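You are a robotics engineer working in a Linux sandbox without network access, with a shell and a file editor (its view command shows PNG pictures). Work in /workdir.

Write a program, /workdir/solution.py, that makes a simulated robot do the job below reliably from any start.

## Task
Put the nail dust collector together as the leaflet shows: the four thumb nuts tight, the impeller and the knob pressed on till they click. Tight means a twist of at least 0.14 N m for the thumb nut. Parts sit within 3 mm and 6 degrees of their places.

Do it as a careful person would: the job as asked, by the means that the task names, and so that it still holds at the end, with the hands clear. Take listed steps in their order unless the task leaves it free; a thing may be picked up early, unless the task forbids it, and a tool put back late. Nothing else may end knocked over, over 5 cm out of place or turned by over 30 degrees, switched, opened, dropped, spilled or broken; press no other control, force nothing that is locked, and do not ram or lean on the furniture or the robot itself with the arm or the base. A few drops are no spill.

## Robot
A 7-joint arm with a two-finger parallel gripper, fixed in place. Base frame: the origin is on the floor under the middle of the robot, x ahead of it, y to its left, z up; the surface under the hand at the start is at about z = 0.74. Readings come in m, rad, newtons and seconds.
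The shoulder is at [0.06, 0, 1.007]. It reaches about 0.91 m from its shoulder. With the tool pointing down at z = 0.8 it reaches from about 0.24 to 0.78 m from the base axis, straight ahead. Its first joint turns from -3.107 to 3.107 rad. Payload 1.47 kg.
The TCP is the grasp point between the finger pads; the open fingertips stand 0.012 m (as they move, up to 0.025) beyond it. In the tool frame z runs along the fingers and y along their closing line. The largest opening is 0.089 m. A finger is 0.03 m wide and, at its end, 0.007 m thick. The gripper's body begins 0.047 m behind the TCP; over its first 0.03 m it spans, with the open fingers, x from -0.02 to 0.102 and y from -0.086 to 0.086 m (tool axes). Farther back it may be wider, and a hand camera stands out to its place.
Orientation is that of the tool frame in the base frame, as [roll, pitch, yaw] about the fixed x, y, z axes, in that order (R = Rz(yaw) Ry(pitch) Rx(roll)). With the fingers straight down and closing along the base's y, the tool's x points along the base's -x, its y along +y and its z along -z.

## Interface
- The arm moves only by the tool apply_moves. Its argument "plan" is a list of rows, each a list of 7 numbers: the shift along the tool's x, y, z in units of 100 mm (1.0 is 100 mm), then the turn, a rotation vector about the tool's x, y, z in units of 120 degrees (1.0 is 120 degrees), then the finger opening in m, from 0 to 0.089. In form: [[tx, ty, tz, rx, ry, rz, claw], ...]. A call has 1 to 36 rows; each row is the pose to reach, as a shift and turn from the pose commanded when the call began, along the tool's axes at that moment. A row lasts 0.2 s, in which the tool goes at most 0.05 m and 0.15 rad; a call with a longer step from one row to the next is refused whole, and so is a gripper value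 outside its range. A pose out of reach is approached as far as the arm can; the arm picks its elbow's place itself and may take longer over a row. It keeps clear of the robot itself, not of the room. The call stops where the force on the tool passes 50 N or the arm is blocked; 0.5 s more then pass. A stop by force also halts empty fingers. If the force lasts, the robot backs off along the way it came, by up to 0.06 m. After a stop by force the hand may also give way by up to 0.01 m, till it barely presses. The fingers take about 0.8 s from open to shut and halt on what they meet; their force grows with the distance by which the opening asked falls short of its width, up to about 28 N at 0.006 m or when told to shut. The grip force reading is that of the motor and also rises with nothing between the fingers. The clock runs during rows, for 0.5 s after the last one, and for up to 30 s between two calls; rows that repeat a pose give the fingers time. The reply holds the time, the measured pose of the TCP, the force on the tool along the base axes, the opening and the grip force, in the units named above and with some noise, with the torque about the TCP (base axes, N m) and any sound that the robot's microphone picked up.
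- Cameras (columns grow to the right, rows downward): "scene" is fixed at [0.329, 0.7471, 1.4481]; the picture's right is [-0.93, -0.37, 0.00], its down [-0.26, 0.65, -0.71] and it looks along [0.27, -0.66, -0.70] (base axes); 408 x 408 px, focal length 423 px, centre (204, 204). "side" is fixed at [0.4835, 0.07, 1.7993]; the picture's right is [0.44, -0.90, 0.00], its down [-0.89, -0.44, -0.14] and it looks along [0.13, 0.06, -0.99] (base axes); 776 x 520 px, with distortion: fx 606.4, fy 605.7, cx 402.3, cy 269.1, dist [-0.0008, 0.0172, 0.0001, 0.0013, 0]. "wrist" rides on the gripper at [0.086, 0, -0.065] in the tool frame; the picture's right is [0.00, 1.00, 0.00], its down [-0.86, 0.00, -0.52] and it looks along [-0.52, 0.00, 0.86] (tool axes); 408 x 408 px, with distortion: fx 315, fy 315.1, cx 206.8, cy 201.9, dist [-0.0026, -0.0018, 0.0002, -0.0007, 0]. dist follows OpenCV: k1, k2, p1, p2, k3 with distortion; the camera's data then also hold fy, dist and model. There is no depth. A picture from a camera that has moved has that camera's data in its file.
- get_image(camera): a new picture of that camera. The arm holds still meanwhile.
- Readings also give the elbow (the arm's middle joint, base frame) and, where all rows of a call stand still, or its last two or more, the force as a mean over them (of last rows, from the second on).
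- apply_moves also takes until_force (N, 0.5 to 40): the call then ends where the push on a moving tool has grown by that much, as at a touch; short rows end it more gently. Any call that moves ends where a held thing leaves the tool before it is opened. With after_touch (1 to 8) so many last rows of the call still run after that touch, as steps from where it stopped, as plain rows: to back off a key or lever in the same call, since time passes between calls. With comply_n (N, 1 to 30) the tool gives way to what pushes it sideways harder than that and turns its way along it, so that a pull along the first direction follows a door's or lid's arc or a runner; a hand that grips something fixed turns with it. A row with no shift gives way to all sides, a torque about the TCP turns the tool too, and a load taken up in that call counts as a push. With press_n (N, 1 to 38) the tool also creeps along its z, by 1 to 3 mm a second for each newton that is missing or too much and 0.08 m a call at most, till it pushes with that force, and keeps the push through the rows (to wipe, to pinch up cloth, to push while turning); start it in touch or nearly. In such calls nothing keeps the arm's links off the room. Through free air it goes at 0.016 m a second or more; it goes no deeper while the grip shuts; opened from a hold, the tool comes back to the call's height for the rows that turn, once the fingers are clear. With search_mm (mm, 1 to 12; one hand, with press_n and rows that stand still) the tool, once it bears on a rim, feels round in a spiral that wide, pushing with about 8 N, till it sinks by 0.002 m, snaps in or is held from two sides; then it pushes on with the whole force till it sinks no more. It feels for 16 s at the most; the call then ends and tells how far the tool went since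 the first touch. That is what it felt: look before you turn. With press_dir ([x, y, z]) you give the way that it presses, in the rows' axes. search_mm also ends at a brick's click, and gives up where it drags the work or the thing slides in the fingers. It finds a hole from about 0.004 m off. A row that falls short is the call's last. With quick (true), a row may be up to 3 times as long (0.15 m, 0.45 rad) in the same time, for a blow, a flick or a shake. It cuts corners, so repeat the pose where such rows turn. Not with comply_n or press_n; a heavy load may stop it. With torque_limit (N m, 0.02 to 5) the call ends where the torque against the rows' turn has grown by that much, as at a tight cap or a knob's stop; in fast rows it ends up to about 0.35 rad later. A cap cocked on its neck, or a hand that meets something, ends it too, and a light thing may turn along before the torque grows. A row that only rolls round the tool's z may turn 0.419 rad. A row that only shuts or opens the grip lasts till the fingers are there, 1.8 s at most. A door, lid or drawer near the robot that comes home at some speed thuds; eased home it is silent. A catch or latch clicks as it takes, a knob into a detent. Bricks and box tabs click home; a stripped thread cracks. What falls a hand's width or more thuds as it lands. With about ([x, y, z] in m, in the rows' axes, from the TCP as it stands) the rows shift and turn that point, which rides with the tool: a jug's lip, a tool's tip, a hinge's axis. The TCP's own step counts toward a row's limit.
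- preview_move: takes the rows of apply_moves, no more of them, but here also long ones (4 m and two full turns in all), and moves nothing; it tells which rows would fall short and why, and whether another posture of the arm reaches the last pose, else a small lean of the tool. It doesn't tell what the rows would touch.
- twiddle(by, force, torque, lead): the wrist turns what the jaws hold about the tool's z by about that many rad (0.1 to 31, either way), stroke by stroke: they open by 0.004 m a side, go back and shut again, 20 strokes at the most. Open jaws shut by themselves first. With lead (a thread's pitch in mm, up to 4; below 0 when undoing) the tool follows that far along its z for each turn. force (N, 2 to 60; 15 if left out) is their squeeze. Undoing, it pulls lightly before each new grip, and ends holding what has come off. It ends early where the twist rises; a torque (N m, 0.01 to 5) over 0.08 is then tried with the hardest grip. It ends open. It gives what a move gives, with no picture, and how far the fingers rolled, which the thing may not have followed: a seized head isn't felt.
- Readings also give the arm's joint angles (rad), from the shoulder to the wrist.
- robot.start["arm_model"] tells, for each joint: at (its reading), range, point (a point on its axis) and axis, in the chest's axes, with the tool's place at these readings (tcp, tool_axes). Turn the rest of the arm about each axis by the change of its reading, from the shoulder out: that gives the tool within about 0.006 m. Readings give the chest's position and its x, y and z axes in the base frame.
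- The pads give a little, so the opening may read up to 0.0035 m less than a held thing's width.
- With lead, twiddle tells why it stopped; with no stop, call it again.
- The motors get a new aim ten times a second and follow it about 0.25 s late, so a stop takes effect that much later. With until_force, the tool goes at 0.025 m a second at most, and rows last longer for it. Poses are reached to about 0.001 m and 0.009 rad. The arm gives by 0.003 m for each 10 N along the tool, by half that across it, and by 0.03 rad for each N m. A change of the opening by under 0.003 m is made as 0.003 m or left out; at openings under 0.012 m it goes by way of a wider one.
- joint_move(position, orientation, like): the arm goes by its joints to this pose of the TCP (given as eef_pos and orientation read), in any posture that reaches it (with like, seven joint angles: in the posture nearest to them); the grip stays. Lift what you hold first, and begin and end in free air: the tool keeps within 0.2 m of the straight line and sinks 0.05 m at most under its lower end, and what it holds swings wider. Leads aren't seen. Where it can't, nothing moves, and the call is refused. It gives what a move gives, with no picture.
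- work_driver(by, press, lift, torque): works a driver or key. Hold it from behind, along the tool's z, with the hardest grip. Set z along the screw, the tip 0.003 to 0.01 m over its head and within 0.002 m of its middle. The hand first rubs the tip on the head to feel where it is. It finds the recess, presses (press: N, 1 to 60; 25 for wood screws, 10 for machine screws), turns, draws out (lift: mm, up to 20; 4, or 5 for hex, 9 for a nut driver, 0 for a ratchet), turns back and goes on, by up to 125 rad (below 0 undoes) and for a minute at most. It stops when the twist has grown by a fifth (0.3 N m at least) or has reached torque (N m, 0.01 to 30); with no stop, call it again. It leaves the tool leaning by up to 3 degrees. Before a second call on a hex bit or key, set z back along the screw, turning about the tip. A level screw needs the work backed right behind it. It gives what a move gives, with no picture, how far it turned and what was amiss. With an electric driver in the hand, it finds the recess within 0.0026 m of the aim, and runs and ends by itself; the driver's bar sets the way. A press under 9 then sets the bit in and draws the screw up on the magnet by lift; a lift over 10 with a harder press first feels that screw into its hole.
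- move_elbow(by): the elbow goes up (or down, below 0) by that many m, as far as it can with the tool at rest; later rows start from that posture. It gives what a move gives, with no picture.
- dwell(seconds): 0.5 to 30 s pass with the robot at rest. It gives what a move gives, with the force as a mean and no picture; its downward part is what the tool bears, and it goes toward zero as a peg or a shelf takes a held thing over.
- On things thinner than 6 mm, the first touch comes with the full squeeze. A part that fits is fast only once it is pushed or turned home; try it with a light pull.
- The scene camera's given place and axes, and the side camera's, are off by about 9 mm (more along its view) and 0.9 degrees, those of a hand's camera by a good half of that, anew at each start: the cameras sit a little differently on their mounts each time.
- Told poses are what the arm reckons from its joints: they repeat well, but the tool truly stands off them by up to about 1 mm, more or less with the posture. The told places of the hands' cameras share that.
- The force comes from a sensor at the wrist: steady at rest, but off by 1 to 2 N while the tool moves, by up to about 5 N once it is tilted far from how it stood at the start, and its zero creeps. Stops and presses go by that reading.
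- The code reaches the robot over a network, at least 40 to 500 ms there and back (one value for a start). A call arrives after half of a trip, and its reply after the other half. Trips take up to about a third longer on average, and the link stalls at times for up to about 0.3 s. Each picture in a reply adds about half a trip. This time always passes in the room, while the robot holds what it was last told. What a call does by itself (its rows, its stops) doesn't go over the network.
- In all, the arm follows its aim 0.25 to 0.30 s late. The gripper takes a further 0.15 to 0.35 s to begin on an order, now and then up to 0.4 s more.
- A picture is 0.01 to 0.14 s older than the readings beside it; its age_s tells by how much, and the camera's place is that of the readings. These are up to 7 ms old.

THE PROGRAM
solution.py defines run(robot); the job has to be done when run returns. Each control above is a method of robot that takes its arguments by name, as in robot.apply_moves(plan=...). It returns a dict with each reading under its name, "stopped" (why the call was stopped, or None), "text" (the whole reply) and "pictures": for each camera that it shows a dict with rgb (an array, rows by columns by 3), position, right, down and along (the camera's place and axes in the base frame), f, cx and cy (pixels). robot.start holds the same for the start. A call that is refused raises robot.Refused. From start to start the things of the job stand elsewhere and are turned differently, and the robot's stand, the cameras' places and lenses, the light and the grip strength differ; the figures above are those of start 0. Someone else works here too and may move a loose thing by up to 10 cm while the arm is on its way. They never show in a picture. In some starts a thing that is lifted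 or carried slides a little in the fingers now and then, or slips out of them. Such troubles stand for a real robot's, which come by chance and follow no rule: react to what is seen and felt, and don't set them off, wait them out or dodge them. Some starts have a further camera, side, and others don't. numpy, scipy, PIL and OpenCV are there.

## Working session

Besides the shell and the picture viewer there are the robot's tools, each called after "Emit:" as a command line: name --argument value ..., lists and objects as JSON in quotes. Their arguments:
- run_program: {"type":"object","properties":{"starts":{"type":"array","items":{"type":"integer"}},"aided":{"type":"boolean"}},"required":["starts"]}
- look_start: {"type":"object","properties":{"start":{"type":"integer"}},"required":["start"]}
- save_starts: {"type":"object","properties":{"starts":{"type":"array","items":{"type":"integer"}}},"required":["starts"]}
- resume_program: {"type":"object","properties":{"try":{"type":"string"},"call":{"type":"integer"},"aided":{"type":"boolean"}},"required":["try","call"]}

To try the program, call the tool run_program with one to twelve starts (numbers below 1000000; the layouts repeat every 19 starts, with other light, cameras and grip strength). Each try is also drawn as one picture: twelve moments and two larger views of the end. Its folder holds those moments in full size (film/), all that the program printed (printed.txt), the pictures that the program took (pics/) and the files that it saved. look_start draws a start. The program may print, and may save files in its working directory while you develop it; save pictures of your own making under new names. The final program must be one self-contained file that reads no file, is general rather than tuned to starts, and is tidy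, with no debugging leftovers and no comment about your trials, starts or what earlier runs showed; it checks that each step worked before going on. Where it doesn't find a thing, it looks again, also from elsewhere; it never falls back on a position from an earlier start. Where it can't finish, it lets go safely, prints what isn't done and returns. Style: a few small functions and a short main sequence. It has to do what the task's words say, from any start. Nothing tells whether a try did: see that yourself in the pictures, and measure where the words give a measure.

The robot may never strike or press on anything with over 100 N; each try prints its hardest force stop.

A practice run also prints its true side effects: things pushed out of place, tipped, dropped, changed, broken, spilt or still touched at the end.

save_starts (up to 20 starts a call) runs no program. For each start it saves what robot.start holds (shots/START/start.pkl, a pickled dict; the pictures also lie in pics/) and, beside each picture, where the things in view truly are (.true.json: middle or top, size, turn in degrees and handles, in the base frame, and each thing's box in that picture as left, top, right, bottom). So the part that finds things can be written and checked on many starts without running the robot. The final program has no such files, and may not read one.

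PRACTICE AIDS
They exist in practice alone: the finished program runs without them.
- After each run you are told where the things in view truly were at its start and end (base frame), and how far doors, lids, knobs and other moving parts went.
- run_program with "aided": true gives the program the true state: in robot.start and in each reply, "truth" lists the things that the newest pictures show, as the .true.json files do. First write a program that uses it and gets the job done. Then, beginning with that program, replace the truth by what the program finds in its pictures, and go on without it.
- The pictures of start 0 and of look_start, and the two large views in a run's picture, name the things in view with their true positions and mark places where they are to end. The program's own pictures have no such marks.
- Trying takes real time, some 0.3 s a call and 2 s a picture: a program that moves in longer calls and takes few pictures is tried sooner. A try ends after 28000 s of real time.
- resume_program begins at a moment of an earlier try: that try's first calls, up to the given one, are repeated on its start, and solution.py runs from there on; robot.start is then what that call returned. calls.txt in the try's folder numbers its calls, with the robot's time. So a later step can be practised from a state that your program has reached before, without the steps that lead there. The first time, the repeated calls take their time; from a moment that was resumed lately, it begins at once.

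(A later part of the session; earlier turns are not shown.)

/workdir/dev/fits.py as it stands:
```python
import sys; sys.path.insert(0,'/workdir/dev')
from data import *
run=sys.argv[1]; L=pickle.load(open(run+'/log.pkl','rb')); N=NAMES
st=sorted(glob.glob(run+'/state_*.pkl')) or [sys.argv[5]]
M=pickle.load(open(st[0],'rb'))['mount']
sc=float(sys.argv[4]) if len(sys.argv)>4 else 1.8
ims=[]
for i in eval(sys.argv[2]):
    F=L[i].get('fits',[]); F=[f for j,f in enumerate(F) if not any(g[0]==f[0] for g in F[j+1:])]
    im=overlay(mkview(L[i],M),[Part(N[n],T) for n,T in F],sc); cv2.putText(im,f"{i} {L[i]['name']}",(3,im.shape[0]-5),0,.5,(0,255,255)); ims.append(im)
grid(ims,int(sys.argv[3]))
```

```bash
cd /workdir; cat src/h_handle.py src/i_steps.py
```

```text
# ---------------------------------------------------------------- handling a part

FINGER_ROOM = 9 * MM


def take_hold(bench, part, grip, hold):
    """Looks at the part from above, grips it and checks that it is between the fingers."""
    arm, turns = bench.arm, 1 if part.kind.period else 0
    view = bench.view_from(bench.above(part.pose @ grip))
    bench.loose.remove(part)
    if fit(part, [view], bench.others(), (2, 2, 0.3, 0.5 * turns, 0.5 * turns, turns)) < 0.5:
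        raise Trouble(f"the {part.kind.name} is not where it was")
    goal, depth = part.pose @ grip, part.kind.height - hold.place[2] * MM
    arm.grip(hold.opening)
    arm.approach((part.pose @ raised(grip, depth + 8 * MM), 5 * MM), (goal, 3 * MM), slack=0.35 * depth)
    placed = grip @ nudge(gap(goal, arm.tool) * (1, 0, 1, 0, 1, 0))
    arm.grip(0)
    if not (12 if part.kind in TOPPLED else hold.width) - 3.5 < arm.width / MM < hold.width + 3.5:
        arm.balk(f"the {part.kind.name} was not gripped")
    bench.held, bench.grip, bench.width = part, placed, arm.width


def lift(bench, height):
    """Lifts the held part, and lets go if it is caught on something."""
    if bench.arm.feel(7, (raised(bench.arm.aim, height), 4 * MM)):
        raise Trouble(f"the {let_go(bench).kind.name} does not come up")


def pick_up(bench, part, grip, hold):
    take_hold(bench, part, grip, hold)
    lift(bench, 12 * MM)


def check_grip(bench, view):
    """Measures how the held part sits in the fingers; a slide is believed only if the picture clearly shows it."""
    arm, kind = bench.arm, bench.held.kind
    turns, found, best = 1 if kind.period else 0, None, 0.5
    for slide, play in ((0.4, 0.4), (5, 0.4 + turns), (5, 0.4 + 4 * turns)):
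        part = Part(kind, arm.tool @ inverse(bench.grip))
        spread = (play, 0.8 + turns * play / 4, slide, *np.multiply((0.8, 1.6, 1.6), turns * play))
        if (share := fit(part, [view], bench.others(), spread, pose(yaw=heading(arm.tool)))) > best:
            found, best = part, share + 0.15 - 0.08 * turns
    if not found:
        raise Trouble(f"the {kind.name} has shifted in the fingers")
    bench.held.pose, bench.grip = found.pose, inverse(found.pose) @ arm.tool


def let_go(bench):
    """Opens the fingers a little, draws them off upwards and returns the part."""
    arm, part = bench.arm, bench.held
    part.pose, bench.held = arm.tool @ inverse(bench.grip), None
    arm.grip(arm.width + FINGER_ROOM)
    arm.rise(35 * MM)
    return part


def set_down(bench, spot):
    """Puts the held part on the board, and looks how a round one has settled."""
    goal = spot @ bench.grip
    bench.travel(raised(goal, 25 * MM))
    bench.arm.feel(4, (raised(goal, -12 * MM), 1.5 * MM))
    kind = let_go(bench).kind
    if kind.upright.period or (kind is UPTURNED_NUT and tilt(spot) < DEG):
        bench.loose.append(Part(kind, spot))
    else:
        inspect(bench, kind.upright, spot)


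def best_spot(bench, kind, grip, opening):
    """The free spot on the board at which the hand can best let go of a part."""
    spots = [where for spot in free_spots(kind, bench.board, bench.others(), 12) for where in alike(kind, spot)]
    if not spots:
        raise Trouble(f"there is no room to put the {kind.name} down")
    return max(spots, key=lambda spot: rate(bench, spot @ grip, opening, below=grip[2, 3]))


def empty_hand(bench):
    """Puts a held part on a free spot, and takes the hand up and away from whatever it is at."""
    arm, part = bench.arm, bench.held
    arm.follow([arm.aim] * 3)
    if bench.holding:
        lift(bench, bench.above(arm.aim)[2, 3] - arm.aim[2, 3])
        set_down(bench, best_spot(bench, part.kind, bench.grip, arm.width + FINGER_ROOM))
    bench.held = None
    if arm.opening == 0 and arm.width > 2 * MM:
        arm.grip(arm.width + FINGER_ROOM)
    bench.go_home()


def fetch(bench, kind, seat):
    """Takes a part so that it can go on its seat, by way of a free spot if need be; returns its pose there."""
    for _ in range(7):
        candidates = sorted((part for part in bench.loose if part.kind.upright is kind),
                            key=lambda part: (part.kind is kind, norm(part.middle - seat[:3, 3])))
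        if not candidates:
            raise Trouble(f"no {kind.name} was found")
        if candidates[0].kind is not kind:
            tip_back(bench, candidates[0])
            continue
        for part in candidates:
            if tilt(part.pose) < 4 * DEG and (plan := plan_grip(bench, part, [seat])):
                grip, hold, part.pose, goal = plan
                pick_up(bench, part, grip, hold)
                return goal
        rearrange(bench, part, heading(seat))
    raise Trouble(f"the {kind.name} could not be taken in a fitting grip")


def tip_back(bench, part):
    """Takes a toppled part and leans it back at a free spot, so far that it settles a quarter turn nearer upright."""
    first, last, inset = part.kind.swing
    hold = Hold((0, 0, max(1.5, part.kind.height / (2 * MM) - 10.5)), 0, part.kind.holds[0].width, inset=inset)
    grip, opening = grip_pose(hold, first * DEG), hold.opening
    part.pose = max(alike(part.kind, part.pose), key=lambda where: rate(bench, where @ grip, opening, part))
    if rate(bench, part.pose @ grip, opening, part) < 0:
        return rearrange(bench, part, 0.0)
    pick_up(bench, part, grip, hold)
    tipped = pose(lean=(last - first - 90) * DEG) @ inverse(part.kind.roll)
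    tipped = raised(tipped, max(8 * MM, -apply(tipped, part.kind.hull)[:, 2].min()))
    set_down(bench, best_spot(bench, part.kind.before, tipped @ grip, opening) @ tipped)


def rearrange(bench, part, yaw):
    """Moves a part to a free spot nearer the robot, turned as far as may be to the given heading."""
    def cost(where):
        return 12 * abs(wrap(heading(where) - yaw, part.kind.period or 0.01))

    spots = free_spots(part.kind, bench.board, bench.others(part), 3)
    plan = plan_grip(bench, part, spots, cost) if spots else None
    if part.kind is COVER and (not plan or tilt(plan[0]) > 42 * DEG):
        return drag(bench, part)
    if not plan:
        raise Trouble(f"the {part.kind.name} is out of reach")
    grip, hold, part.pose, spot = plan
    pick_up(bench, part, grip, hold)
    set_down(bench, spot)


def drag(bench, part):
    """Slides a part that is too far off to be lifted some way towards the robot."""
    others, plan = bench.others(part), plan_grip(bench, part, [])
    if not plan:
        raise Trouble(f"the {part.kind.name} is out of reach")
    grip, hold, part.pose, _ = plan
    shifts = [pose(-length * pose(yaw=azimuth(part.middle) + turn * DEG)[:3, 0])
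              for length in (0.09, 0.05) for turn in (0, -20, 20, -40, 40)]
    shift = max(shifts, key=lambda shift: min(Part(part.kind, shift @ part.pose).clearance(others), 8 * MM))
    take_hold(bench, part, grip, hold)
    bench.arm.feel(8, (shift @ bench.arm.aim, 5 * MM))
    bench.loose.append(let_go(bench))


# ---------------------------------------------------------------- the steps of the leaflet

THREAD = 6
TWIST = 0.2
PROBES = [(0, 0, 0)] + [(ring * 0.8 * MM * np.cos(angle), ring * 0.8 * MM * np.sin(angle), 0) for ring in (1, 2, 3)
                        for angle in np.linspace(0, 2 * np.pi, 6 * ring, endpoint=False)]


def insert(bench, step, goal):
    """Brings the held part down on its seat, feeling for the way in."""
    arm, carrier, entry = bench.arm, bench.member(step.carrier), step.entry * MM
    goal = inverse(carrier.pose) @ goal

    def seated():
        return carrier.pose @ goal @ bench.grip

    def take_aim(need=0.0):
        view = arm.look()
        check_grip(bench, view)
        if track(bench, carrier, [view]) < need:
            raise Trouble(f"the {carrier.kind.name} is not where it was")
        return arm.tool[2, 3] - seated()[2, 3]

    bench.travel(bench.above(seated()))
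    height = take_aim()
    for count in (1, 7, 19, 37):
        arm.approach((raised(seated(), max(height, entry + 10 * MM)), 3 * MM), (raised(seated(), entry + 10 * MM), 5 * MM))
        take_aim(0.3)
        if any(lower(bench, pose(offset) @ seated(), entry) for offset in PROBES[:count]):
            return
        if (height := take_aim()) < 2.5 * MM:
            return
        lift(bench, 10 * MM + max(entry - height, 0))
    raise Trouble(f"the {step.kind.name} does not go on")


def lower(bench, seated, entry):
    """Lowers the held part, slowly where it may be caught; tells whether it came to rest on its seat.

    A part that is met too early hangs lower in the fingers than was thought."""
    arm = bench.arm

    def height():
        return arm.tool[2, 3] - seated[2, 3]

    arm.feel(3, (raised(arm.aim, max(entry + 1.5 * MM - height(), 0)), 2 * MM), (raised(seated, entry + 1.5 * MM), 3 * MM),
             (raised(seated, entry - 4.5 * MM), 0.75 * MM), (raised(seated, min(2 * MM, entry - 4.5 * MM)), 3 * MM),
             (raised(seated, -4 * MM), 0.75 * MM))
    if bench.held.kind is NUT and not arm.stopped:
        bench.held.kind = UPTURNED_NUT
        raise Trouble("the thumb nut slides over the thread, so it is upside down")
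    for force in (5, 8):
        if 1.5 * MM < height() < entry - 2.5 * MM:
            arm.feel(force, (raised(seated, -4 * MM), 1.5 * MM))
    if not bench.holding:
        raise Trouble(f"the {bench.held.kind.name} has slipped out")
    if height() > entry + MM:
        bench.grip = raised(bench.grip, height() - entry)
    return height() < 2.5 * MM


def check_seat(bench, step, part, sunk=0):
    """Makes sure by a picture that the part sits where it belongs."""
    turns, view = 1 if part.kind.period else 0, bench.arm.look()
    seated = inverse(step.place(bench)) @ part.pose
    track(bench, bench.member(step.carrier), [view])
    place, part.pose = raised(step.place(bench), -sunk * MM), step.place(bench) @ seated
    share = fit(part, [view], bench.others(), (0.7, 0.7, 1.5, turns, turns, turns))
    off = gap(place, part.pose)
    if share < 0.5 or max(norm(off[:2]), abs(off[2])) > 2.5 * MM or tilt(part.pose) > 2 * DEG:
        raise Trouble(f"the {part.kind.name} does not sit right")
    part.pose = levelled(part.pose @ pose(UP * part.kind.face), place[2, 3])


def already_on(bench, step):
    """The step's part if it has got on to its seat in an earlier attempt, else None."""
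    for part in bench.loose:
        off = gap(step.place(bench), part.pose)
        if part.kind is step.kind and norm(off[:2]) < 3 * MM and -(THREAD + 3) * MM < off[2] < 2.5 * MM:
            if tilt(part.pose) < 2 * DEG and abs(wrap(off[5], part.kind.period or 0.01)) < 3 * DEG:
                bench.loose.remove(part)
                return Part(part.kind, levelled(part.pose, step.place(bench)[2, 3]))
    return None


def carry_out(bench, step):
    """Fetches the step's part, puts it on its seat and fastens it."""
    inspect(bench, step.kind, step.place(bench))
    for kind in KINDS[1:]:
        search(bench, kind)
    if not (part := already_on(bench, step)):
        goal = fetch(bench, step.kind, step.place(bench))
        bench.arm.sounds = ""
        insert(bench, step, goal)
        part = let_go(bench)
        check_seat(bench, step, part)
    if step.fasten:
        step.fasten(bench, step, part)
    bench.built.append(part)


def tighten(bench, step, nut):
    """Screws the nut down, stroke by stroke, till it has twice stood a firm twist."""
    arm, seat = bench.arm, raised(step.place(bench), -THREAD * MM)
    grip, first, last = plan_strokes(seat, bench.others())
    room = NUT.holds[0].opening

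    def at(yaw):
        return pose(seat[:3, 3] + UP * (yaw - last) * 0.2 * MM, yaw) @ grip

    def sweep(start, end):
        return [at(yaw) for yaw in np.linspace(start, end, int(abs(end - start) / 0.135) + 2)[1:]]

    arm.opening = room
    bench.travel(at(first))
    firm = 0
    for _ in range(int(60 / (first - last)) + 3):
        arm.opening = 0.0
        firm = 0 if arm.follow([arm.aim] + sweep(first, last), torque_limit=TWIST) else firm + 1
        if firm == 2 or arm.width < 18 * MM:
            break
        arm.opening = room
        arm.glide([arm.aim] + sweep(first - abs(wrap(heading(arm.aim) - first)), first))
    arm.grip(room)
    arm.rise(35 * MM)
    if firm < 2:
        raise Trouble("the thumb nut does not get tight")
    nut.pose = seat
    check_seat(bench, step, nut, THREAD)


def press_home(bench, step, part):
    """Pushes on the part's top with shut fingers, harder and harder till it clicks."""
    arm, top = bench.arm, apply(step.place(bench), UP * part.kind.height)
    tools = [pose(top, azimuth(top) + yaw * DEG, lean) @ FINGERS_DOWN @ pose((PAD * (lean > 0), 0, -fingertip(0)))
             for lean in LEANS for yaw in (0, 30, -30)]
    tool = max(tools, key=lambda tool: rate(bench, tool, 0) - tilt(tool) / (5 * DEG))
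    if "snap" not in arm.sounds:
        arm.grip(0)
        bench.travel(raised(tool, 8 * MM))
        if not arm.feel(3, (raised(tool, -4 * MM), MM)):
            raise Trouble(f"the {part.kind.name} was not met")
        for force in (12, 25, 38):
            if "snap" not in arm.sounds:
                arm.bear_down(force)
        for _ in range(10):
            if "snap" in arm.sounds or not arm.follow([raised(arm.aim, -0.7 * MM)]):
                break
        arm.rise(60 * MM)
        arm.aim = arm.tool
    if "snap" not in arm.sounds:
        raise Trouble(f"the {part.kind.name} does not click")


@dataclass
class Step:
    """A part, the part that carries it, its seat on that and how far above it the two first meet (mm)."""
    kind: Kind
    carrier: Kind
    seat: tuple
    entry: float
    fasten: object = None

    def place(self, bench):
        return bench.member(self.carrier).pose @ pose(np.multiply(self.seat, MM))


STEPS = [*(Step(SLEEVE, BASE, (*at, 20), 48) for at in STUDS),
         Step(FRAME, BASE, (*FAN, 32), 36),
         *(Step(NUT, BASE, (*at, 57 + THREAD), 5, tighten) for at in STUDS),
         Step(IMPELLER, FRAME, (0, 0, 9.5), 9.5, press_home),
         Step(COVER, BASE, (0, 0, 12), 8),
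         Step(FILTER, COVER, (*FAN, 64), 28),
         Step(GRILLE, COVER, (*FAN, 84), 8),
         Step(KNOB, COVER, (*SPINDLE, 94), 9, press_home)]


# ---------------------------------------------------------------- the job

ATTEMPTS = 12


def persist(bench, action, *details):
    """Does something, and again from a fresh look at the board as long as it goes wrong; tells whether it worked."""
    for attempt in range(ATTEMPTS):
        try:
            if attempt and bench.built:
                empty_hand(bench)
                take_stock(bench)
            action(bench, *details)
            return True
        except (Trouble, bench.arm.robot.Refused) as trouble:
            print(f"Setback: {trouble}.")
    return False


def run(robot):
    bench, left = Bench(robot), list(STEPS)
    if persist(bench, get_ready):
        while left and persist(bench, carry_out, left[0]):
            left.pop(0)
    if bench.built:
        persist(bench, empty_hand)
    print("Not done: " + ", ".join(step.kind.name for step in left) if left else "The dust collector is put together.")
```

```bash
cd /workdir; cat dev/hooks.py | head -170; cat dev/m10.py dev/m12.py; cat dev/ev.sh dev/lg.sh
```

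```text
# ================================================================ DEV HOOKS
import pickle, time, traceback, os
_print = print
def print(*a, **k):
    _print(*a, **k)
    if 'file' not in k and 'end' not in k: _print('>>', *a, file=SPY.f)
class Spy:
    def __init__(s, r): s.r = r; s.start = r.start; s.Refused = r.Refused; s.n = 0; s.log = []; s.last = r.start; s.truth = None; s.verbose = False; s.drop = None; s.f = open('calls.log', 'w')
    def __getattr__(s, name):
        def call(**kw):
            if time.time() - T0 > CAP[0]: raise RuntimeError('time cap')
            if name == 'apply_moves' and s.drop is not None and len(kw['plan']) > 8 and kw['plan'][0][6] == 0 and 'until_force' not in kw:
                rows = [list(r) for r in kw['plan']]; k = max(3, int(len(rows) * s.drop)); s.drop = None
                rows = (rows + [rows[-1]] * 4)[:k + 4]; rows = [r[:6] + [0.0 if i < k - 1 else min(.089, s.last['gripper_width'] + .02)] for i, r in enumerate(rows)]
                s.r.apply_moves(plan=rows); o = dict(s.r.apply_moves(plan=[[0] * 7])); o['stopped'] = 'DEV DROP'; s.n += 2
            else: o = getattr(s.r, name)(**kw); s.n += 1
            if name == 'get_image':
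                p = dict(o['pictures'][kw['camera']]); p['p'] = np.array(s.last['eef_pos']); p['R'] = Rotation.from_euler('xyz', s.last['orientation']).as_matrix()
                p['o'] = {'gripper_width': s.last['gripper_width']}; p['truth'] = s.truth = o.get('truth'); p['name'] = f"c{s.n}"; s.log.append(p)
                print(s.n, 'PIC', len(s.log) - 1, file=s.f)
            elif name != 'preview_move':
                s.last = o
                extra = [l[:150] for l in o['text'].split('\n') if l.split(':')[0] not in ('t','eef_pos','orientation','wrist_force','torque','gripper_width','grip_force','joint angles','elbow','chest position','chest axes',"joints allow a turn about the tool's z of",'truth')]
                k = {a: (np.round(b, 3).tolist() if a != 'plan' else len(b)) for a, b in kw.items()}
                extra = [e for e in extra if not e.startswith('stops so far')]
                line = f"{s.n} {name[:5]} {k} t={o['t']} p={o['eef_pos']} o={o['orientation']} F={o['wrist_force']} T={o['torque']} w={o['gripper_width']} q={o['joint angles']} " + ' / '.join(extra)
                print(line, file=s.f); s.f.flush()
                if s.verbose: print(line)
            return o
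        return call
KD = dict(base=BASE,sleeve=SLEEVE,frame=FRAME,nut=NUT,impeller=IMPELLER,cover=COVER,filter=FILTER,grille=GRILLE,knob=KNOB)
def kname(k): return k.name + ('_L' if k in LYING else '_I' if k in TOPPLED else '')
def err(spy, part):
    T = [t for t in spy.truth or [] if any(n in t['name'] and k.name == part.kind.name for n, k in KD.items())]
    if not T: return ''
    t = min(T, key=lambda t: norm(t['centre'] - part.middle))
    return f"truth{t['centre']} y{t['yaw']} t{t['tilt']}"
_fit = fit
TRACE = [False]; CAP = [1e9]
def fit(part, views, others, spread, axes=np.eye(4)):
    p0 = part.pose; m0 = part.middle; s = _fit(part, views, others, spread, axes)
    if TRACE[0] and len(views) == 1:
        d = Rotation.from_matrix(part.pose[:3, :3] @ p0[:3, :3].T).as_rotvec() @ axes[:3, :3]
        print(f"   fit#{len(SPY.log)-1} {part.kind.name[:5]} {s:.2f} d={np.round((part.middle - m0) @ axes[:3,:3] * 1000, 1).tolist()} r={np.round(d / DEG, 1).tolist()} at={np.round(part.middle, 4).tolist()}", err(SPY, part), file=SPY.f)
        SPY.log[-1].setdefault('fits', []).append((kname(part.kind), part.pose))
    return s
def dump(bench, tag):
    pk = lambda L: [(kname(p.kind), p.pose) for p in L]
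    pickle.dump(dict(loose=pk(bench.loose), built=pk(bench.built), board=bench.board, tones=bench.tones, mount=bench.arm.mount, offset=bench.arm.offset, opening=bench.arm.opening,
                     held=pk([bench.held]) if bench.held else None, grip=bench.grip), open(f'state_{tag}.pkl', 'wb'))
    print(f'== {tag} call {SPY.n} t={SPY.last["t"]} real={time.time() - T0:.0f}', file=SPY.f); print(f'{tag}@{SPY.n}', end=' ')
def restore(bench, d):
    N = {kname(k): k for k in KINDS + TOPPLED}; up = lambda L: [Part(N[n], np.array(T)) for n, T in L]
    bench.loose, bench.built, bench.board, bench.tones, bench.arm.mount, bench.arm.opening = up(d['loose']), up(d['built']), d['board'], d['tones'], d['mount'], d['opening']
    bench.slab = Part(Shape([Prism(tuple(np.ptp(bench.board, axis=0)[:2] / (2 * MM) + 4), -BOARD_THICKNESS / MM, 0)]), pose(bench.centre))
    a = bench.arm; a.offset = d.get('offset', np.eye(4)); a.tool = a.aim = a.tool @ a.offset
    bench.held = None if d['held'] is None else up(d['held'])[0]; bench.grip = d['grip']
def begin(robot):
    global SPY, T0
    T0 = time.time(); SPY = Spy(robot)
    if 'eef_pos' not in robot.start: SPY.start = SPY.last = robot.dwell(seconds=.5)
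    return Bench(SPY)
def run(robot):
    bench = begin(robot)
    try: dev_main(bench)
    except Exception: print(traceback.format_exc(limit=-2))
    finally: pickle.dump(SPY.log, open('log.pkl', 'wb')); print('end call', SPY.n, 'real', round(time.time() - T0)); SPY.f.flush()
_rf = recognise_fallen
def recognise_fallen(kind, views, others, board, tones, guess):
    t = time.time(); part = _rf(kind, views, others, board, tones, guess); place = guess[:3, 3]
    SPY.log[-1]['inspect'] = dict(kind=kind.name, others=[(kname(p.kind), p.pose) for p in others], place=place, guess=guess)
    print(f"   inspect#{len(SPY.log)-1} {kind.name} at {np.round(place, 3).tolist()} ->", part and f"{kname(part.kind)} {np.round(part.middle, 4).tolist()} y{heading(part.pose)/DEG:.0f} t{tilt(part.pose)/DEG:.0f} {err(SPY, part)}", f"{time.time()-t:.0f}s", file=SPY.f)
    return part
def start_number(robot_start):
    x = robot_start['pictures']['scene']['position']
    return min(CAMS, key=lambda k: norm(np.subtract(CAMS[k], x)))
def job(bench, indices, drops={}, fasten=True):
    TRACE[0] = True
    for i in indices:
        step = STEPS[i]; SPY.drop = drops.get(i)
        if not fasten and step.kind is NUT: step = Step(NUT, BASE, step.seat, 5)
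        if not persist(bench, carry_out, step): print('FAILED', i); break
        dump(bench, i)
    persist(bench, empty_hand)
CAMS = {0: [0.329, 0.7471, 1.4481], 1: [0.2181, 0.9525, 1.5139], 2: [0.1914, 1.0943, 1.7837], 3: [0.4076, 0.8862, 1.5431], 4: [-0.0121, 1.0458, 1.6195], 5: [0.3657, 0.8901, 1.5228], 6: [0.2043, -0.2298, 1.6051], 7: [0.0253, 1.0095, 1.537], 8: [0.1985, -0.2571, 1.61], 9: [0.1983, 0.8672, 1.4169], 10: [0.2258, -0.2643, 1.6253], 11: [0.0432, 0.7953, 1.5334], 12: [0.2521, 0.5616, 1.6273], 13: [0.3698, 0.8471, 1.3403], 14: [0.0473, 1.1346, 1.6129], 15: [0.2097, 0.6755, 1.5146], 16: [0.2399, 0.9246, 1.7764], 17: [0.384, 0.2319, 1.7834], 18: [0.0529, 0.9498, 1.3986]}
def dev_main(bench):
    global ATTEMPTS
    ATTEMPTS = 6; CAP[0] = 7200
    persist(bench, get_ready); dump(bench, 'r')
    job(bench, range(14))
DROPS = {}; RNG = [None]; SPAN = {SLEEVE: (.45, .95), NUT: (.45, .95), KNOB: (.45, .95)}
_insert = insert
def insert(bench, step, goal):
    key = STEPS.index(next(s for s in STEPS if s.seat == step.seat and s.kind is step.kind))
    if DROPS.get(key, 0) > 0:
        DROPS[key] -= 1; SPY.drop = RNG[0].uniform(*SPAN.get(step.kind, (.58, .9))); print('drop', step.kind.name, round(SPY.drop, 2), file=SPY.f)
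    _insert(bench, step, goal)
_fetch = fetch; LOST = [0]
def fetch(bench, kind, seat):
    LOST[0] = 0 if any(p.kind.upright is kind for p in bench.loose) else LOST[0] + 1
    if LOST[0] > 1: raise RuntimeError('lost')
    return _fetch(bench, kind, seat)
_tb = tip_back
def tip_back(bench, part): print('>> tip_back', kname(part.kind), file=SPY.f); _tb(bench, part)
_ra = rearrange
def rearrange(bench, part, yaw): print('>> rearrange', kname(part.kind), file=SPY.f); _ra(bench, part, yaw)
def dev_main(bench):
    global ATTEMPTS
    n = start_number(SPY.start); ATTEMPTS = 16; CAP[0] = 3400; RNG[0] = np.random.default_rng(n + SEED)
    drops, steps = PLANS[WHICH[n]]; DROPS.update(drops)
    persist(bench, get_ready); dump(bench, 'r')
    job(bench, steps, fasten=False)
PLANS = dict(i=({9: 8}, [0, 1, 2, 3, 4, 9]), c=({10: 4, 11: 1, 12: 3, 13: 5}, [0, 1, 2, 3, 4, 9, 10, 11, 12, 13]), s=({0: 3, 1: 3, 2: 4, 3: 4}, [0, 1, 2, 3]),
             n=({4: 2, 5: 3, 6: 3, 7: 3, 8: 3}, [0, 1, 2, 3, 4, 5, 6, 7, 8]), k=({13: 9}, [10, 11, 12, 13]))
SEED = 0
WHICH = {1: 'i', 4: 'i', 7: 'i', 8: 'i', 3: 'i', 12: 'c', 13: 'c', 5: 's', 18: 's', 6: 'n', 15: 'n', 10: 'k'}
#!/bin/bash
# ev.sh RUN [tail] : events
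awk '/^[0-9]/{n=$1} /inspect#|^>>|^drop|^==/{print n": "$0}' runs/$1/calls.log | grep -v "DEV DROP" | sed -E 's/ +inspect//; s/, /,/g; s/ at \[[^]]*\]//; s/ [0-9]+s$//; s/Setback: //; s/: stopped in.*left the tool.*/ LEFT/' | cut -c1-${3:-130} | tail -${2:-30}
#!/bin/bash
# lg.sh RUN FROM TO : compact call log
awk -v a=$2 -v b=$3 '/^[0-9]/{n=$1} n>=a && n<=b' runs/$1/calls.log | sed -E "s/ q=\[[^]]*\]//; s/apply \{'plan': /A/; s/, 'until_force': / uf/; s/mean force.*\]//; s/stopped in row/STOP/; s/; the commanded.*//; s/stops so far[^/]*//; s/: the force on the tool changed.*//; s/ T=\[[^]]*\]//; s/, /,/g; s/\}//" | cut -c1-${4:-170}
```

```bash
cd /workdir; cp -r src /tmp/src_025; dev/lg.sh 025_start10 105 122 260 | head -40
```

```text
105 PIC 36
   fit#36 knob 0.97 d=[-0.0,-0.0,0.7] r=[0.0,0.0,0.0] at=[0.6383,0.0328,0.8808] truth[0.639,0.032,0.882] y70.0 t0
   fit#36 knob 1.00 d=[0.4,-0.0,1.2] r=[0.0,0.0,0.0] at=[0.6387,0.0328,0.8813] truth[0.639,0.032,0.882] y70.0 t0
   fit#36 knob 1.00 d=[0.4,-0.0,1.2] r=[0.0,0.0,0.0] at=[0.6387,0.0328,0.8813] truth[0.639,0.032,0.882] y70.0 t0
   fit#36 cover 0.98 d=[-0.7,-0.4,-0.3] r=[0.0,0.0,-0.0] at=[0.667,0.103,0.8106] truth[0.668,0.102,0.811] y-90.0 t0
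   fit#36 cover 1.00 d=[-1.5,-0.4,-0.4] r=[0.0,0.0,-0.0] at=[0.6662,0.103,0.8106] truth[0.668,0.102,0.811] y-90.0 t0
106 A22 uf3 t=309.8 p=[0.6375,0.0317,0.8804] o=[3.14,0.0,0.0] F=[0.1,0.0,0.4] w=0.0252 STOP 19
107 A1 t=310.9 p=[0.6375,0.0316,0.8804] o=[3.14,0.0,0.0] F=[-0.2,-0.2,0.1] w=0.0339 
108 A8 t=313.1 p=[0.6374,0.032,0.9157] o=[3.14,0.0,0.0] F=[0.0,0.0,-0.1] w=0.0339 
109 PIC 37
   fit#37 cover 0.68 d=[0.1,0.0,-0.2] r=[0.0,0.0,-0.0] at=[0.6671,0.103,0.8107] truth[0.668,0.102,0.811] y-90.0 t0
   fit#37 cover 0.68 d=[0.1,0.0,-0.2] r=[0.0,0.0,-0.0] at=[0.6671,0.103,0.8107] truth[0.668,0.102,0.811] y-90.0 t0
   fit#37 knob 0.83 d=[0.7,0.1,0.4] r=[0.0,0.0,0.0] at=[0.638,0.033,0.8623] truth[0.638,0.032,0.863] y70.0 t0
110 A1 t=314.9 p=[0.6374,0.0319,0.9154] o=[3.14,0.0,0.0] F=[-0.1,0.0,-0.1] w=0.0 
111 A3 t=316.1 p=[0.6379,0.032,0.9057] o=[-3.135,0.002,0.061] F=[-0.2,0.1,0.2] w=0.0 
112 A1 uf5 t=316.9 p=[0.638,0.0319,0.9029] o=[-3.136,0.002,0.061] F=[-0.2,-0.4,-0.1] w=0.0 
113 A13 uf3 t=319.6 p=[0.6377,0.0317,0.8958] o=[-3.136,0.002,0.059] F=[-0.4,0.1,0.4] w=0.0 STOP 11
115 A10,'press_n': 12,'press_dir': [0.002,0.006,1.0],'comply_n': 2 t=323.8 p=[0.6371,0.0318,0.8958] o=[-3.14,0.0,0.059] F=[0.0,-0.3,0.7] w=0.0 
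116 A10,'press_n': 25,'press_dir': [-0.0,0.002,1.0],'comply_n': 2 t=326.4 p=[0.6381,0.0316,0.8952] o=[3.138,-0.009,0.057] F=[-2.3,-0.4,25.1] w=0.0 
117 A10,'press_n': 38,'press_dir': [-0.009,-0.004,1.0],'comply_n': 2 t=329.0 p=[0.6378,0.0318,0.8942] o=[3.14,-0.007,0.057] F=[0.0,0.0,38.5] w=0.0  / heard: snap
118 A12 t=331.0 p=[0.6291,0.0311,0.9041] o=[-3.141,0.033,0.057] F=[-0.2,-0.2,-0.1] w=0.0 STOP 8: the held thing left the tool
>> Setback: the arm was stopped: STOP 8: the held thing left the tool
119 A3 t=332.2 p=[0.6291,0.031,0.904] o=[-3.141,0.033,0.057] F=[-0.1,-0.1,-0.2] w=0.0 
120 A16 t=336.0 p=[0.4503,0.1493,1.0303] o=[-3.142,-0.002,0.365] F=[-0.2,-0.1,-0.2] w=0.0 
121 A27 t=343.1 p=[0.6001,-0.1626,1.0896] o=[-3.141,-0.435,-0.286] F=[-0.4,0.2,-0.1] w=0.0887 
122 PIC 38
```

```bash
cd /workdir; for r in runs/023_start12{1,2,4,5,6,7} runs/025_start{1,3,8,12}; do echo $r; grep -A2 "heard: snap" $r/calls.log | grep -v fit | sed -E "s/ q=\[[^]]*\]//; s/apply \{'plan': /A/; s/ T=\[[^]]*\]//; s/'press_dir.*\}//" | cut -c1-190 | head -7; done
```

```text
runs/023_start121
312 A10, 'press_n': 38,  t=1126.6 p=[0.6674, 0.1708, 0.8391] o=[3.136, 0.0, 0.277] F=[-0.5, -0.2, 37.7] w=0.0 mean force: [-2.29, -0.87, 35.55] / heard: snap
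313 A12} t=1129.8 p=[0.6591, 0.1686, 0.8522] o=[3.138, 0.045, 0.278] F=[-0.2, -0.1, -0.2] w=0.0 
== 9 call 313 t=1129.8 real=4149
--
397 A10, 'press_n': 25,  t=1328.1 p=[0.6398, 0.0824, 0.8941] o=[-3.14, -0.006, 0.138] F=[-0.7, -0.5, 24.6] w=0.0 mean force: [-2.55, -0.71, 22.8] / heard: snap
398 A12} t=1331.2 p=[0.6351, 0.0816, 0.9209] o=[3.14, 0.018, 0.14] F=[0.2, -0.2, 0.0] w=0.0 
== 13 call 398 t=1331.2 real=4718
runs/023_start122
305 A10, 'press_n': 25,  t=1163.0 p=[0.6194, 0.2192, 0.8395] o=[3.142, -0.002, 0.37] F=[-1.3, -0.2, 23.9] w=0.0 mean force: [-2.5, -0.73, 22.67] / heard: snap
306 A12} t=1166.3 p=[0.6147, 0.2169, 0.8649] o=[-3.14, 0.022, 0.372] F=[-0.3, 0.5, -0.7] w=0.0 
== 9 call 306 t=1166.3 real=4282
--
385 A10, 'press_n': 25,  t=1364.0 p=[0.5902, 0.1309, 0.8946] o=[-3.141, -0.007, 0.245] F=[-1.9, -0.8, 25.1] w=0.0 mean force: [-2.89, -0.79, 22.88] / heard: snap
386 A12} t=1367.2 p=[0.5853, 0.1295, 0.9204] o=[3.14, 0.018, 0.244] F=[-0.4, 0.2, -1.1] w=0.0 
== 13 call 386 t=1367.2 real=4830
runs/023_start124
306 A10, 'press_n': 25,  t=1075.5 p=[0.6665, 0.1206, 0.8394] o=[3.138, -0.001, 0.197] F=[-1.6, 0.1, 25.5] w=0.0 mean force: [-2.82, -0.38, 22.81] / heard: snap
307 A12} t=1078.5 p=[0.6608, 0.1189, 0.8627] o=[-3.142, 0.026, 0.197] F=[0.2, 0.2, -1.3] w=0.0 
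== 9 call 307 t=1078.5 real=3951
--
378 A10, 'press_n': 25,  t=1246.6 p=[0.6379, 0.0323, 0.8947] o=[3.14, -0.012, 0.058] F=[0.4, 0.8, 23.1] w=0.0 mean force: [-2.22, 0.55, 22.58] / heard: snap
379 A12} t=1249.6 p=[0.6325, 0.0321, 0.9192] o=[3.14, 0.012, 0.058] F=[0.6, 0.2, -1.8] w=0.0 
== 13 call 379 t=1249.6 real=4390
runs/023_start125
366 A10, 'press_n': 25,  t=1271.7 p=[0.6102, 0.2697, 0.8401] o=[3.14, -0.002, 0.455] F=[-0.7, -0.6, 24.8] w=0.0 mean force: [-2.32, -1.62, 22.87] / heard: snap
367 A12} t=1274.7 p=[0.6053, 0.2674, 0.866] o=[-3.141, 0.023, 0.456] F=[0.2, 0.0, -0.3] w=0.0 
== 9 call 367 t=1274.7 real=4344
--
439 A10, 'press_n': 25,  t=1437.0 p=[0.5805, 0.1815, 0.8951] o=[-3.14, -0.004, 0.333] F=[-0.9, 0.2, 25.6] w=0.0 mean force: [-2.51, -0.71, 22.83] / heard: snap
440 A12} t=1440.0 p=[0.5763, 0.1809, 0.9216] o=[-3.14, 0.021, 0.333] F=[0.5, -0.2, 0.1] w=0.0 
== 13 call 440 t=1440.0 real=4776
runs/023_start126
306 A10, 'press_n': 38,  t=1115.9 p=[0.6116, 0.1217, 0.8386] o=[3.138, -0.002, 0.215] F=[-1.1, 0.8, 38.6] w=0.0 mean force: [-2.14, 0.3, 35.87] / heard: snap
307 A12} t=1119.1 p=[0.6028, 0.1193, 0.856] o=[3.138, 0.037, 0.215] F=[0.3, 0.9, 1.0] w=0.0 
== 9 call 307 t=1119.1 real=4081
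--
430 A10, 'press_n': 25,  t=1471.0 p=[0.5813, 0.0334, 0.8938] o=[3.14, -0.011, 0.065] F=[0.0, 0.6, 24.1] w=0.0 mean force: [-3.02, 0.82, 22.84] / heard: snap
431 A12} t=1474.1 p=[0.5762, 0.0331, 0.9222] o=[-3.14, 0.012, 0.064] F=[-0.1, 0.7, 1.1] w=0.0 
== 13 call 431 t=1474.1 real=5066
runs/023_start127
312 A10, 'press_n': 38,  t=1142.6 p=[0.7143, 0.1714, 0.8386] o=[-3.14, -0.002, 0.255] F=[-1.6, 0.9, 38.7] w=0.0 mean force: [-2.27, 0.74, 35.57] / heard: snap
313 A12} t=1145.6 p=[0.7061, 0.1687, 0.8491] o=[-3.14, 0.04, 0.256] F=[-0.3, 0.9, 0.5] w=0.0 
== 9 call 313 t=1145.6 real=4191
--
445 A10, 'press_n': 25,  t=1492.1 p=[0.6845, 0.0835, 0.8936] o=[3.14, -0.002, 0.127] F=[-2.4, 1.2, 25.4] w=0.0 mean force: [-3.23, 1.11, 22.66] / heard: snap
446 A12} t=1495.2 p=[0.6811, 0.0832, 0.9192] o=[3.141, 0.021, 0.127] F=[-0.6, 1.9, 1.1] w=0.0 
== 13 call 446 t=1495.2 real=4938
runs/025_start1
346 A10, 'press_n': 38,  t=1080.7 p=[0.6179, 0.3211, 0.839] o=[3.14, 0.003, 0.522] F=[-2.6, -1.9, 37.4] w=0.0 mean force: [-4.75, -3.26, 28.1] / heard: snap
347 A13} t=1082.8 p=[0.6115, 0.3164, 0.8397] o=[3.14, 0.036, 0.522] F=[0.7, 0.2, 2.2] w=0.0 stopped in row 7: the held thing left the tool; the commanded pose is now the measured one
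>> Setback: the arm was stopped: stopped in row 7: the held thing left the tool; the commanded pose is now the measured one.
runs/025_start3
365 A10, 'press_n': 25,  t=1229.2 p=[0.7196, 0.2196, 0.8394] o=[-3.14, -0.004, 0.321] F=[-1.7, -0.1, 24.7] w=0.0 mean force: [-3.25, -0.43, 22.42] / heard: snap
366 A12} t=1232.7 p=[0.7159, 0.2181, 0.8768] o=[-3.14, 0.026, 0.323] F=[-0.4, 0.8, -0.6] w=0.0 
== 9 call 366 t=1232.7 real=2445
runs/025_start8
runs/025_start12
106 A10, 'press_n': 38,  t=311.0 p=[0.6177, 0.1208, 0.839] o=[3.14, -0.002, 0.216] F=[-1.9, 0.6, 38.6] w=0.0 mean force: [-2.91, 0.11, 36.09] / heard: snap
107 A13} t=314.6 p=[0.6089, 0.119, 0.8707] o=[3.138, 0.042, 0.216] F=[-0.4, 0.6, 0.4] w=0.0 
== 9 call 107 t=314.6 real=764
```

```bash
cd /workdir; dev/ev.sh 025_start13 40 150
```

```text
15: == r call 15 t=38.5 real=129
29: == 0 call 29 t=88.4 real=217
43: == 1 call 43 t=121.5 real=266
57: == 2 call 57 t=156.6 real=315
71: == 3 call 71 t=189.4 real=374
85: == 4 call 85 t=225.5 real=507
106: == 9 call 106 t=274.1 real=673
112: drop cover 0.86
138:#42 cover -> cover [0.6906,0.19,0.8202] y-82 t10 truth[0.691,0.189,0.82] y-82.0 t10
138: >> rearrange cover
155: drop cover 0.85
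175:#52 cover -> cover [0.7184,0.1636,0.8154] y-89 t3 truth[0.718,0.163,0.815] y-89.0 t3
181: drop cover 0.84
185: >> the base is not where it was.
201:#60 cover -> None
211:#65 cover -> cover [0.6438,0.3495,0.8092] y-65 t6 truth[0.644,0.349,0.809] y-65.0 t6
211: >> rearrange cover
228: drop cover 0.66
242:#72 cover -> None
252:#77 cover -> cover [0.6462,0.2502,0.8301] y-108 t26 truth[0.646,0.249,0.83] y-108.0 t27
262:#82 thumb nut -> thumb nut [0.5388,0.121,0.7537] y0 t0 truth[0.539,0.12,0.754] y-10.0 t0
266:#84 thumb nut -> thumb nut [0.5326,0.2368,0.7512] y0 t0 truth[0.533,0.237,0.754] y-90.0 t0
266: >> rearrange cover
274: >> something is in the hand's way.
278: >> something is in the hand's way.
282: >> something is in the hand's way.
286: >> something is in the hand's way.
290: >> something is in the hand's way.
294: >> something is in the hand's way.
298: >> something is in the hand's way.
322:#93 thumb nut -> thumb nut [0.5328,0.2379,0.7539] y0 t0 truth[0.533,0.237,0.754] y-90.0 t0
332: >> the base is not where it was.
336: >> something is in the hand's way.
348:#101 cover -> None
358:#106 cover -> cover [0.6085,0.3634,0.7993] y-88 t0 truth[0.609,0.363,0.799] y-88.0 t0
368:#111 thumb nut -> thumb nut [0.5327,0.2381,0.7541] y0 t0 truth[0.533,0.237,0.754] y-90.0 t0
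378: >> the base is not where it was.
402: >> the base is not where it was.
402: >> FAILED 10
410: >> end call 410 real 3346
```

```bash
cd /workdir; dev/lg.sh 025_start13 266 282 200 | head -30; dev/lg.sh 025_start13 296 304 200 | head; dev/lg.sh 025_start13 324 338 200 | head -34
```

```text
266 PIC 84
   inspect#84 thumb nut at [0.532,0.238,0.748] -> thumb nut [0.5326,0.2368,0.7512] y0 t0 truth[0.533,0.237,0.754] y-90.0 t0 13s
>> rearrange cover
267 A24 t=902.4 p=[0.6086,0.1888,0.9437] o=[3.14,-0.459,-0.304] F=[-0.1,0.0,0.1] w=0.0887 
268 PIC 85
   fit#85 cover 0.91 d=[-0.2,-0.2,-0.2] r=[0.1,-0.1,-0.0] at=[0.646,0.2499,0.8299] truth[0.646,0.249,0.83] y-108.0 t27
269 A1 t=903.9 p=[0.6085,0.1889,0.9438] o=[3.14,-0.459,-0.304] F=[-0.2,-0.2,0.3] w=0.0595 
270 A24 uf5 t=909.3 p=[0.6084,0.1873,0.8661] o=[-3.14,-0.466,-0.306] F=[-0.1,-0.1,0.4] w=0.0595 
271 A1 t=911.3 p=[0.6079,0.1876,0.866] o=[-3.14,-0.462,-0.309] F=[-0.4,0.1,0.0] w=0.0512 
272 A4 uf7 t=912.7 p=[0.6087,0.1874,0.8773] o=[3.138,-0.463,-0.307] F=[-0.4,0.1,-3.2] w=0.0512 
273 A15 t=916.3 p=[0.5883,0.2971,0.9187] o=[3.141,-0.003,0.0] F=[0.1,-0.3,-2.4] w=0.0545 
274 A11 uf5 t=919.1 p=[0.5888,0.2975,0.8758] o=[-3.135,-0.009,0.002] F=[0.1,0.1,-1.6] w=0.0525 STOP 11
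>> Setback: something is in the hand's way.
275 A3 t=920.3 p=[0.589,0.2975,0.8763] o=[-3.136,-0.005,0.0] F=[0.0,-0.5,-1.6] w=0.0525 
276 A11 uf7 t=923.1 p=[0.5894,0.2976,0.9202] o=[3.14,-0.001,0.002] F=[-0.2,-0.3,-2.8] w=0.0525 
277 A8 t=930.5 p=[0.643,0.3074,0.9182] o=[3.14,0.004,0.522] F=[-0.3,-0.4,-3.4] w=0.0525 
278 A11 uf5 t=933.4 p=[0.6442,0.3075,0.8741] o=[-3.133,-0.004,0.524] F=[-0.3,-0.4,-2.7] w=0.052 STOP 11
>> Setback: something is in the hand's way.
279 A3 t=934.6 p=[0.6438,0.3072,0.8753] o=[-3.14,-0.005,0.522] F=[0.4,-0.1,-0.7] w=0.052 
280 A12 uf7 t=937.8 p=[0.644,0.3073,0.9192] o=[3.14,0.005,0.52] F=[-0.2,-0.4,-2.8] w=0.052 
281 A8 t=943.9 p=[0.6682,0.2969,0.9191] o=[3.137,0.002,0.002] F=[-0.1,-0.3,-2.9] w=0.052 
282 A12 uf5 t=947.0 p=[0.6689,0.2975,0.872] o=[-3.14,-0.006,0.005] F=[-0.3,-0.1,-2.2] w=0.052 STOP 12
>> Setback: something is in the hand's way.
296 A13 uf7 t=991.2 p=[0.6281,0.2978,0.9199] o=[3.131,-0.005,0.0] F=[-0.1,-0.2,-2.9] w=0.052 
297 A4 t=999.0 p=[0.6489,0.3175,0.9183] o=[3.131,-0.005,-0.002] F=[0.3,-0.1,-2.5] w=0.052 
298 A11 uf5 t=1002.1 p=[0.6491,0.3172,0.8672] o=[-3.135,-0.004,0.0] F=[-0.4,-0.1,-2.1] w=0.052 STOP 11
>> Setback: something is in the hand's way.
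299 A3 t=1003.4 p=[0.6488,0.3173,0.8685] o=[-3.141,-0.002,0.002] F=[-0.6,-1.0,-0.3] w=0.052 
300 A13 uf7 t=1006.6 p=[0.6485,0.3171,0.9189] o=[3.133,0.0,0.0] F=[0.0,-0.4,-3.2] w=0.052 
301 A4 t=1013.8 p=[0.6084,0.2971,0.9194] o=[3.136,-0.004,0.0] F=[0.2,-0.2,-2.8] w=0.052 
302 A12 uf5 t=1016.8 p=[0.6087,0.2971,0.8663] o=[-3.133,-0.004,0.0] F=[0.2,-1.0,0.5] w=0.0515 
303 A26 uf4 t=1020.0 p=[0.6086,0.2966,0.8505] o=[-3.126,-0.004,0.002] F=[-0.6,-0.7,-0.2] w=0.0512 STOP 13
304 A1 t=1021.2 p=[0.6087,0.2967,0.8506] o=[3.138,0.0,0.002] F=[0.0,-0.3,0.1] w=0.0595 
324 PIC 94
   fit#94 cover 0.93 d=[-0.2,-0.1,-0.3] r=[0.0,0.2,-0.1] at=[0.6031,0.3676,0.7991] truth[0.604,0.367,0.799] y-90.0 t0
325 A1 t=1099.5 p=[0.604,0.2975,0.8928] o=[-3.14,0.002,0.007] F=[-0.2,-0.5,0.1] w=0.06 
326 A18 uf5 t=1103.8 p=[0.6035,0.2971,0.8376] o=[-3.141,0.004,-0.002] F=[-0.1,-0.2,0.3] w=0.0595 
327 A1 t=1105.5 p=[0.6035,0.2972,0.8379] o=[-3.14,0.002,0.0] F=[0.5,-0.4,0.1] w=0.0512 
328 A4 uf7 t=1106.9 p=[0.6033,0.2976,0.8498] o=[3.138,0.003,0.0] F=[0.0,-0.4,-2.8] w=0.0512 
329 A20 t=1111.6 p=[0.7188,0.0827,0.9181] o=[3.14,0.0,0.0] F=[-0.1,-0.2,-2.8] w=0.0512 
330 PIC 95
   fit#95 cover 0.97 d=[-0.4,-0.2,-0.4] r=[0.3,-0.0,0.2] at=[0.7183,0.1528,0.879] truth[0.718,0.152,0.879] y-90.0 t0
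   fit#95 cover 0.89 d=[0.6,-0.1,-0.1] r=[0.6,-0.0,0.2] at=[0.7193,0.1529,0.8793] truth[0.718,0.152,0.879] y-90.0 t0
   fit#95 cover 0.97 d=[-0.5,-0.2,-0.5] r=[0.4,-0.0,0.2] at=[0.7182,0.1528,0.8789] truth[0.718,0.152,0.879] y-90.0 t0
   fit#95 base 0.20 d=[0.2,-0.0,-0.0] r=[0.0,0.0,0.0] at=[0.7181,0.1532,0.7818] truth[0.718,0.152,0.782] y-90.0 t0
   fit#95 base 0.22 d=[0.4,-2.8,-0.0] r=[0.0,0.0,0.2] at=[0.7183,0.1504,0.7818] truth[0.718,0.152,0.782] y-90.0 t0
331 A11 uf5 t=1115.1 p=[0.7177,0.0833,0.8675] o=[3.14,0.0,0.0] F=[0.0,-0.1,-2.4] w=0.0512 
332 PIC 96
   fit#96 cover 0.97 d=[0.2,-0.2,-0.0] r=[-0.0,0.0,-0.0] at=[0.7174,0.1532,0.8283] truth[0.718,0.153,0.829] y-90.0 t0
   fit#96 cover 0.97 d=[-0.4,-0.3,-0.2] r=[-0.1,-0.0,-0.0] at=[0.7168,0.1531,0.8282] truth[0.718,0.153,0.829] y-90.0 t0
   fit#96 cover 0.89 d=[-0.1,-0.1,0.2] r=[0.6,-0.6,0.3] at=[0.7171,0.1532,0.8286] truth[0.718,0.153,0.829] y-90.0 t0
   fit#96 base 0.00 d=[0.0,0.0,0.0] r=[0.0,0.0,0.0] at=[0.7179,0.1532,0.7818] truth[0.718,0.152,0.782] y-90.0 t0
   fit#96 base 0.00 d=[0.0,0.0,0.0] r=[0.0,0.0,0.0] at=[0.7179,0.1532,0.7818] truth[0.718,0.152,0.782] y-90.0 t0
>> Setback: the base is not where it was.
333 A3 t=1116.8 p=[0.718,0.0834,0.868] o=[3.14,0.0,0.0] F=[0.0,-0.7,-2.3] w=0.0512 
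334 A13 uf7 t=1120.1 p=[0.7175,0.0833,0.9196] o=[3.14,0.0,0.0] F=[0.1,-0.5,-2.9] w=0.0512 
335 A16 t=1129.9 p=[0.6081,0.2984,0.9176] o=[3.135,0.0,0.0] F=[-0.2,-0.7,-2.9] w=0.0512 
336 A11 uf5 t=1133.4 p=[0.6077,0.2983,0.8651] o=[3.138,0.005,-0.009] F=[-0.1,0.3,1.0] w=0.0 STOP 11: the held thing left the tool
>> Setback: something is in the hand's way.
337 A3 t=1134.6 p=[0.6079,0.2981,0.8652] o=[3.137,0.007,-0.011] F=[-0.2,-0.4,0.7] w=0.0 
338 A27 t=1140.6 p=[0.4509,0.1494,1.0301] o=[3.14,0.002,0.363] F=[-0.3,-0.2,0.4] w=0.0 
```

```bash
cd /workdir; for r in runs/023_start1{20,21,22,24,25,26,27,28,29,30,31}; do echo -n "$r: "; awk '/^== 9 /{f=1} /^== 10 /{f=0} f' $r/calls.log | grep -E "fit#[0-9]+ base|^[0-9]+ apply \{'plan': 1\}" | sed -E "s/.*base ([0-9.]+) .*/b\1/; s/.* o=\[[^,]*, ([^,]*), ([^]]*)\].* w=([0-9.]+) .*/(\1,\2,w\3)/" | tr '\n' ' ' | cut -c1-330; echo; done
```

```text
runs/023_start120: (-0.314,1.599,w0.0269) (-0.311,1.6,w0.0178) (-0.312,-0.002,w0.0269) (-0.005,0.002,w0.0269) (0.007,0.002,w0.0178) b0.34 b0.36 b0.92 b0.92 (0.023,-1.579,w0.0269) b0.41 b0.33 

runs/023_start121: (0.0,1.571,w0.0267) (0.007,1.571,w0.018) b0.56 b0.55 b0.90 b0.90 (0.042,1.581,w0.0267) b0.47 b0.47 

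runs/023_start122: (0.01,0.002,w0.0597) (0.002,0.002,w0.0512) b0.64 b0.63 b0.84 b0.73 (0.009,-0.007,w0.0607) b0.38 b0.41 

runs/023_start124: (-0.005,-1.419,w0.0599) (-0.002,-1.421,w0.0513) b0.61 b0.61 b0.97 b0.93 (0.007,0.009,w0.0608) b0.47 b0.47 

runs/023_start125: (-0.173,0.017,w0.0271) (-0.173,0.017,w0.0179) b0.68 b0.68 b0.93 b0.84 (-0.171,1.583,w0.0269) b0.34 b0.37 

runs/023_start126: (0.004,-0.072,w0.06) (0.004,-0.072,w0.0513) (0.002,-0.223,w0.06) (0.005,-0.223,w0.0513) b0.60 b0.61 b0.82 b0.86 (0.001,0.012,w0.0609) b0.48 b0.48 

runs/023_start127: (-0.171,1.571,w0.0265) (-0.164,1.572,w0.0179) b0.78 b0.80 b0.98 b0.96 (-0.175,1.564,w0.0268) b0.42 b0.45 

runs/023_start128: (-0.552,0.138,w0.0245) (-0.56,0.143,w0.0153) (-0.56,1.571,w0.0248) (0.002,-1.569,w0.0598) (0.004,-1.578,w0.0513) b0.67 b0.68 b0.94 b0.78 (0.01,-0.007,w0.0609) b0.48 b0.51 

runs/023_start129: (-0.314,0.051,w0.0274) (-0.314,0.051,w0.018) b0.42 b0.41 b1.00 b1.00 b1.00 b1.00 b0.96 b0.96 (-0.318,-1.573,w0.0266) b0.31 b0.29 

runs/023_start130: (0.004,1.566,w0.0273) (0.007,1.567,w0.0185) b0.56 b0.57 b0.93 b0.81 (0.005,1.578,w0.0269) b0.34 b0.38 

runs/023_start131: (-0.309,0.001,w0.0596) (-0.309,0.003,w0.0512) b0.41 b0.40 b1.00 b1.00 (-0.318,0.0,w0.0608) b0.22 b0.26 
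```

```bash
cd /workdir; rm -f v/a.png; python dev/fits.py runs/025_start13 "[95,96]" 2 1.5 2>&1 | head
```

```text
(no output)
```

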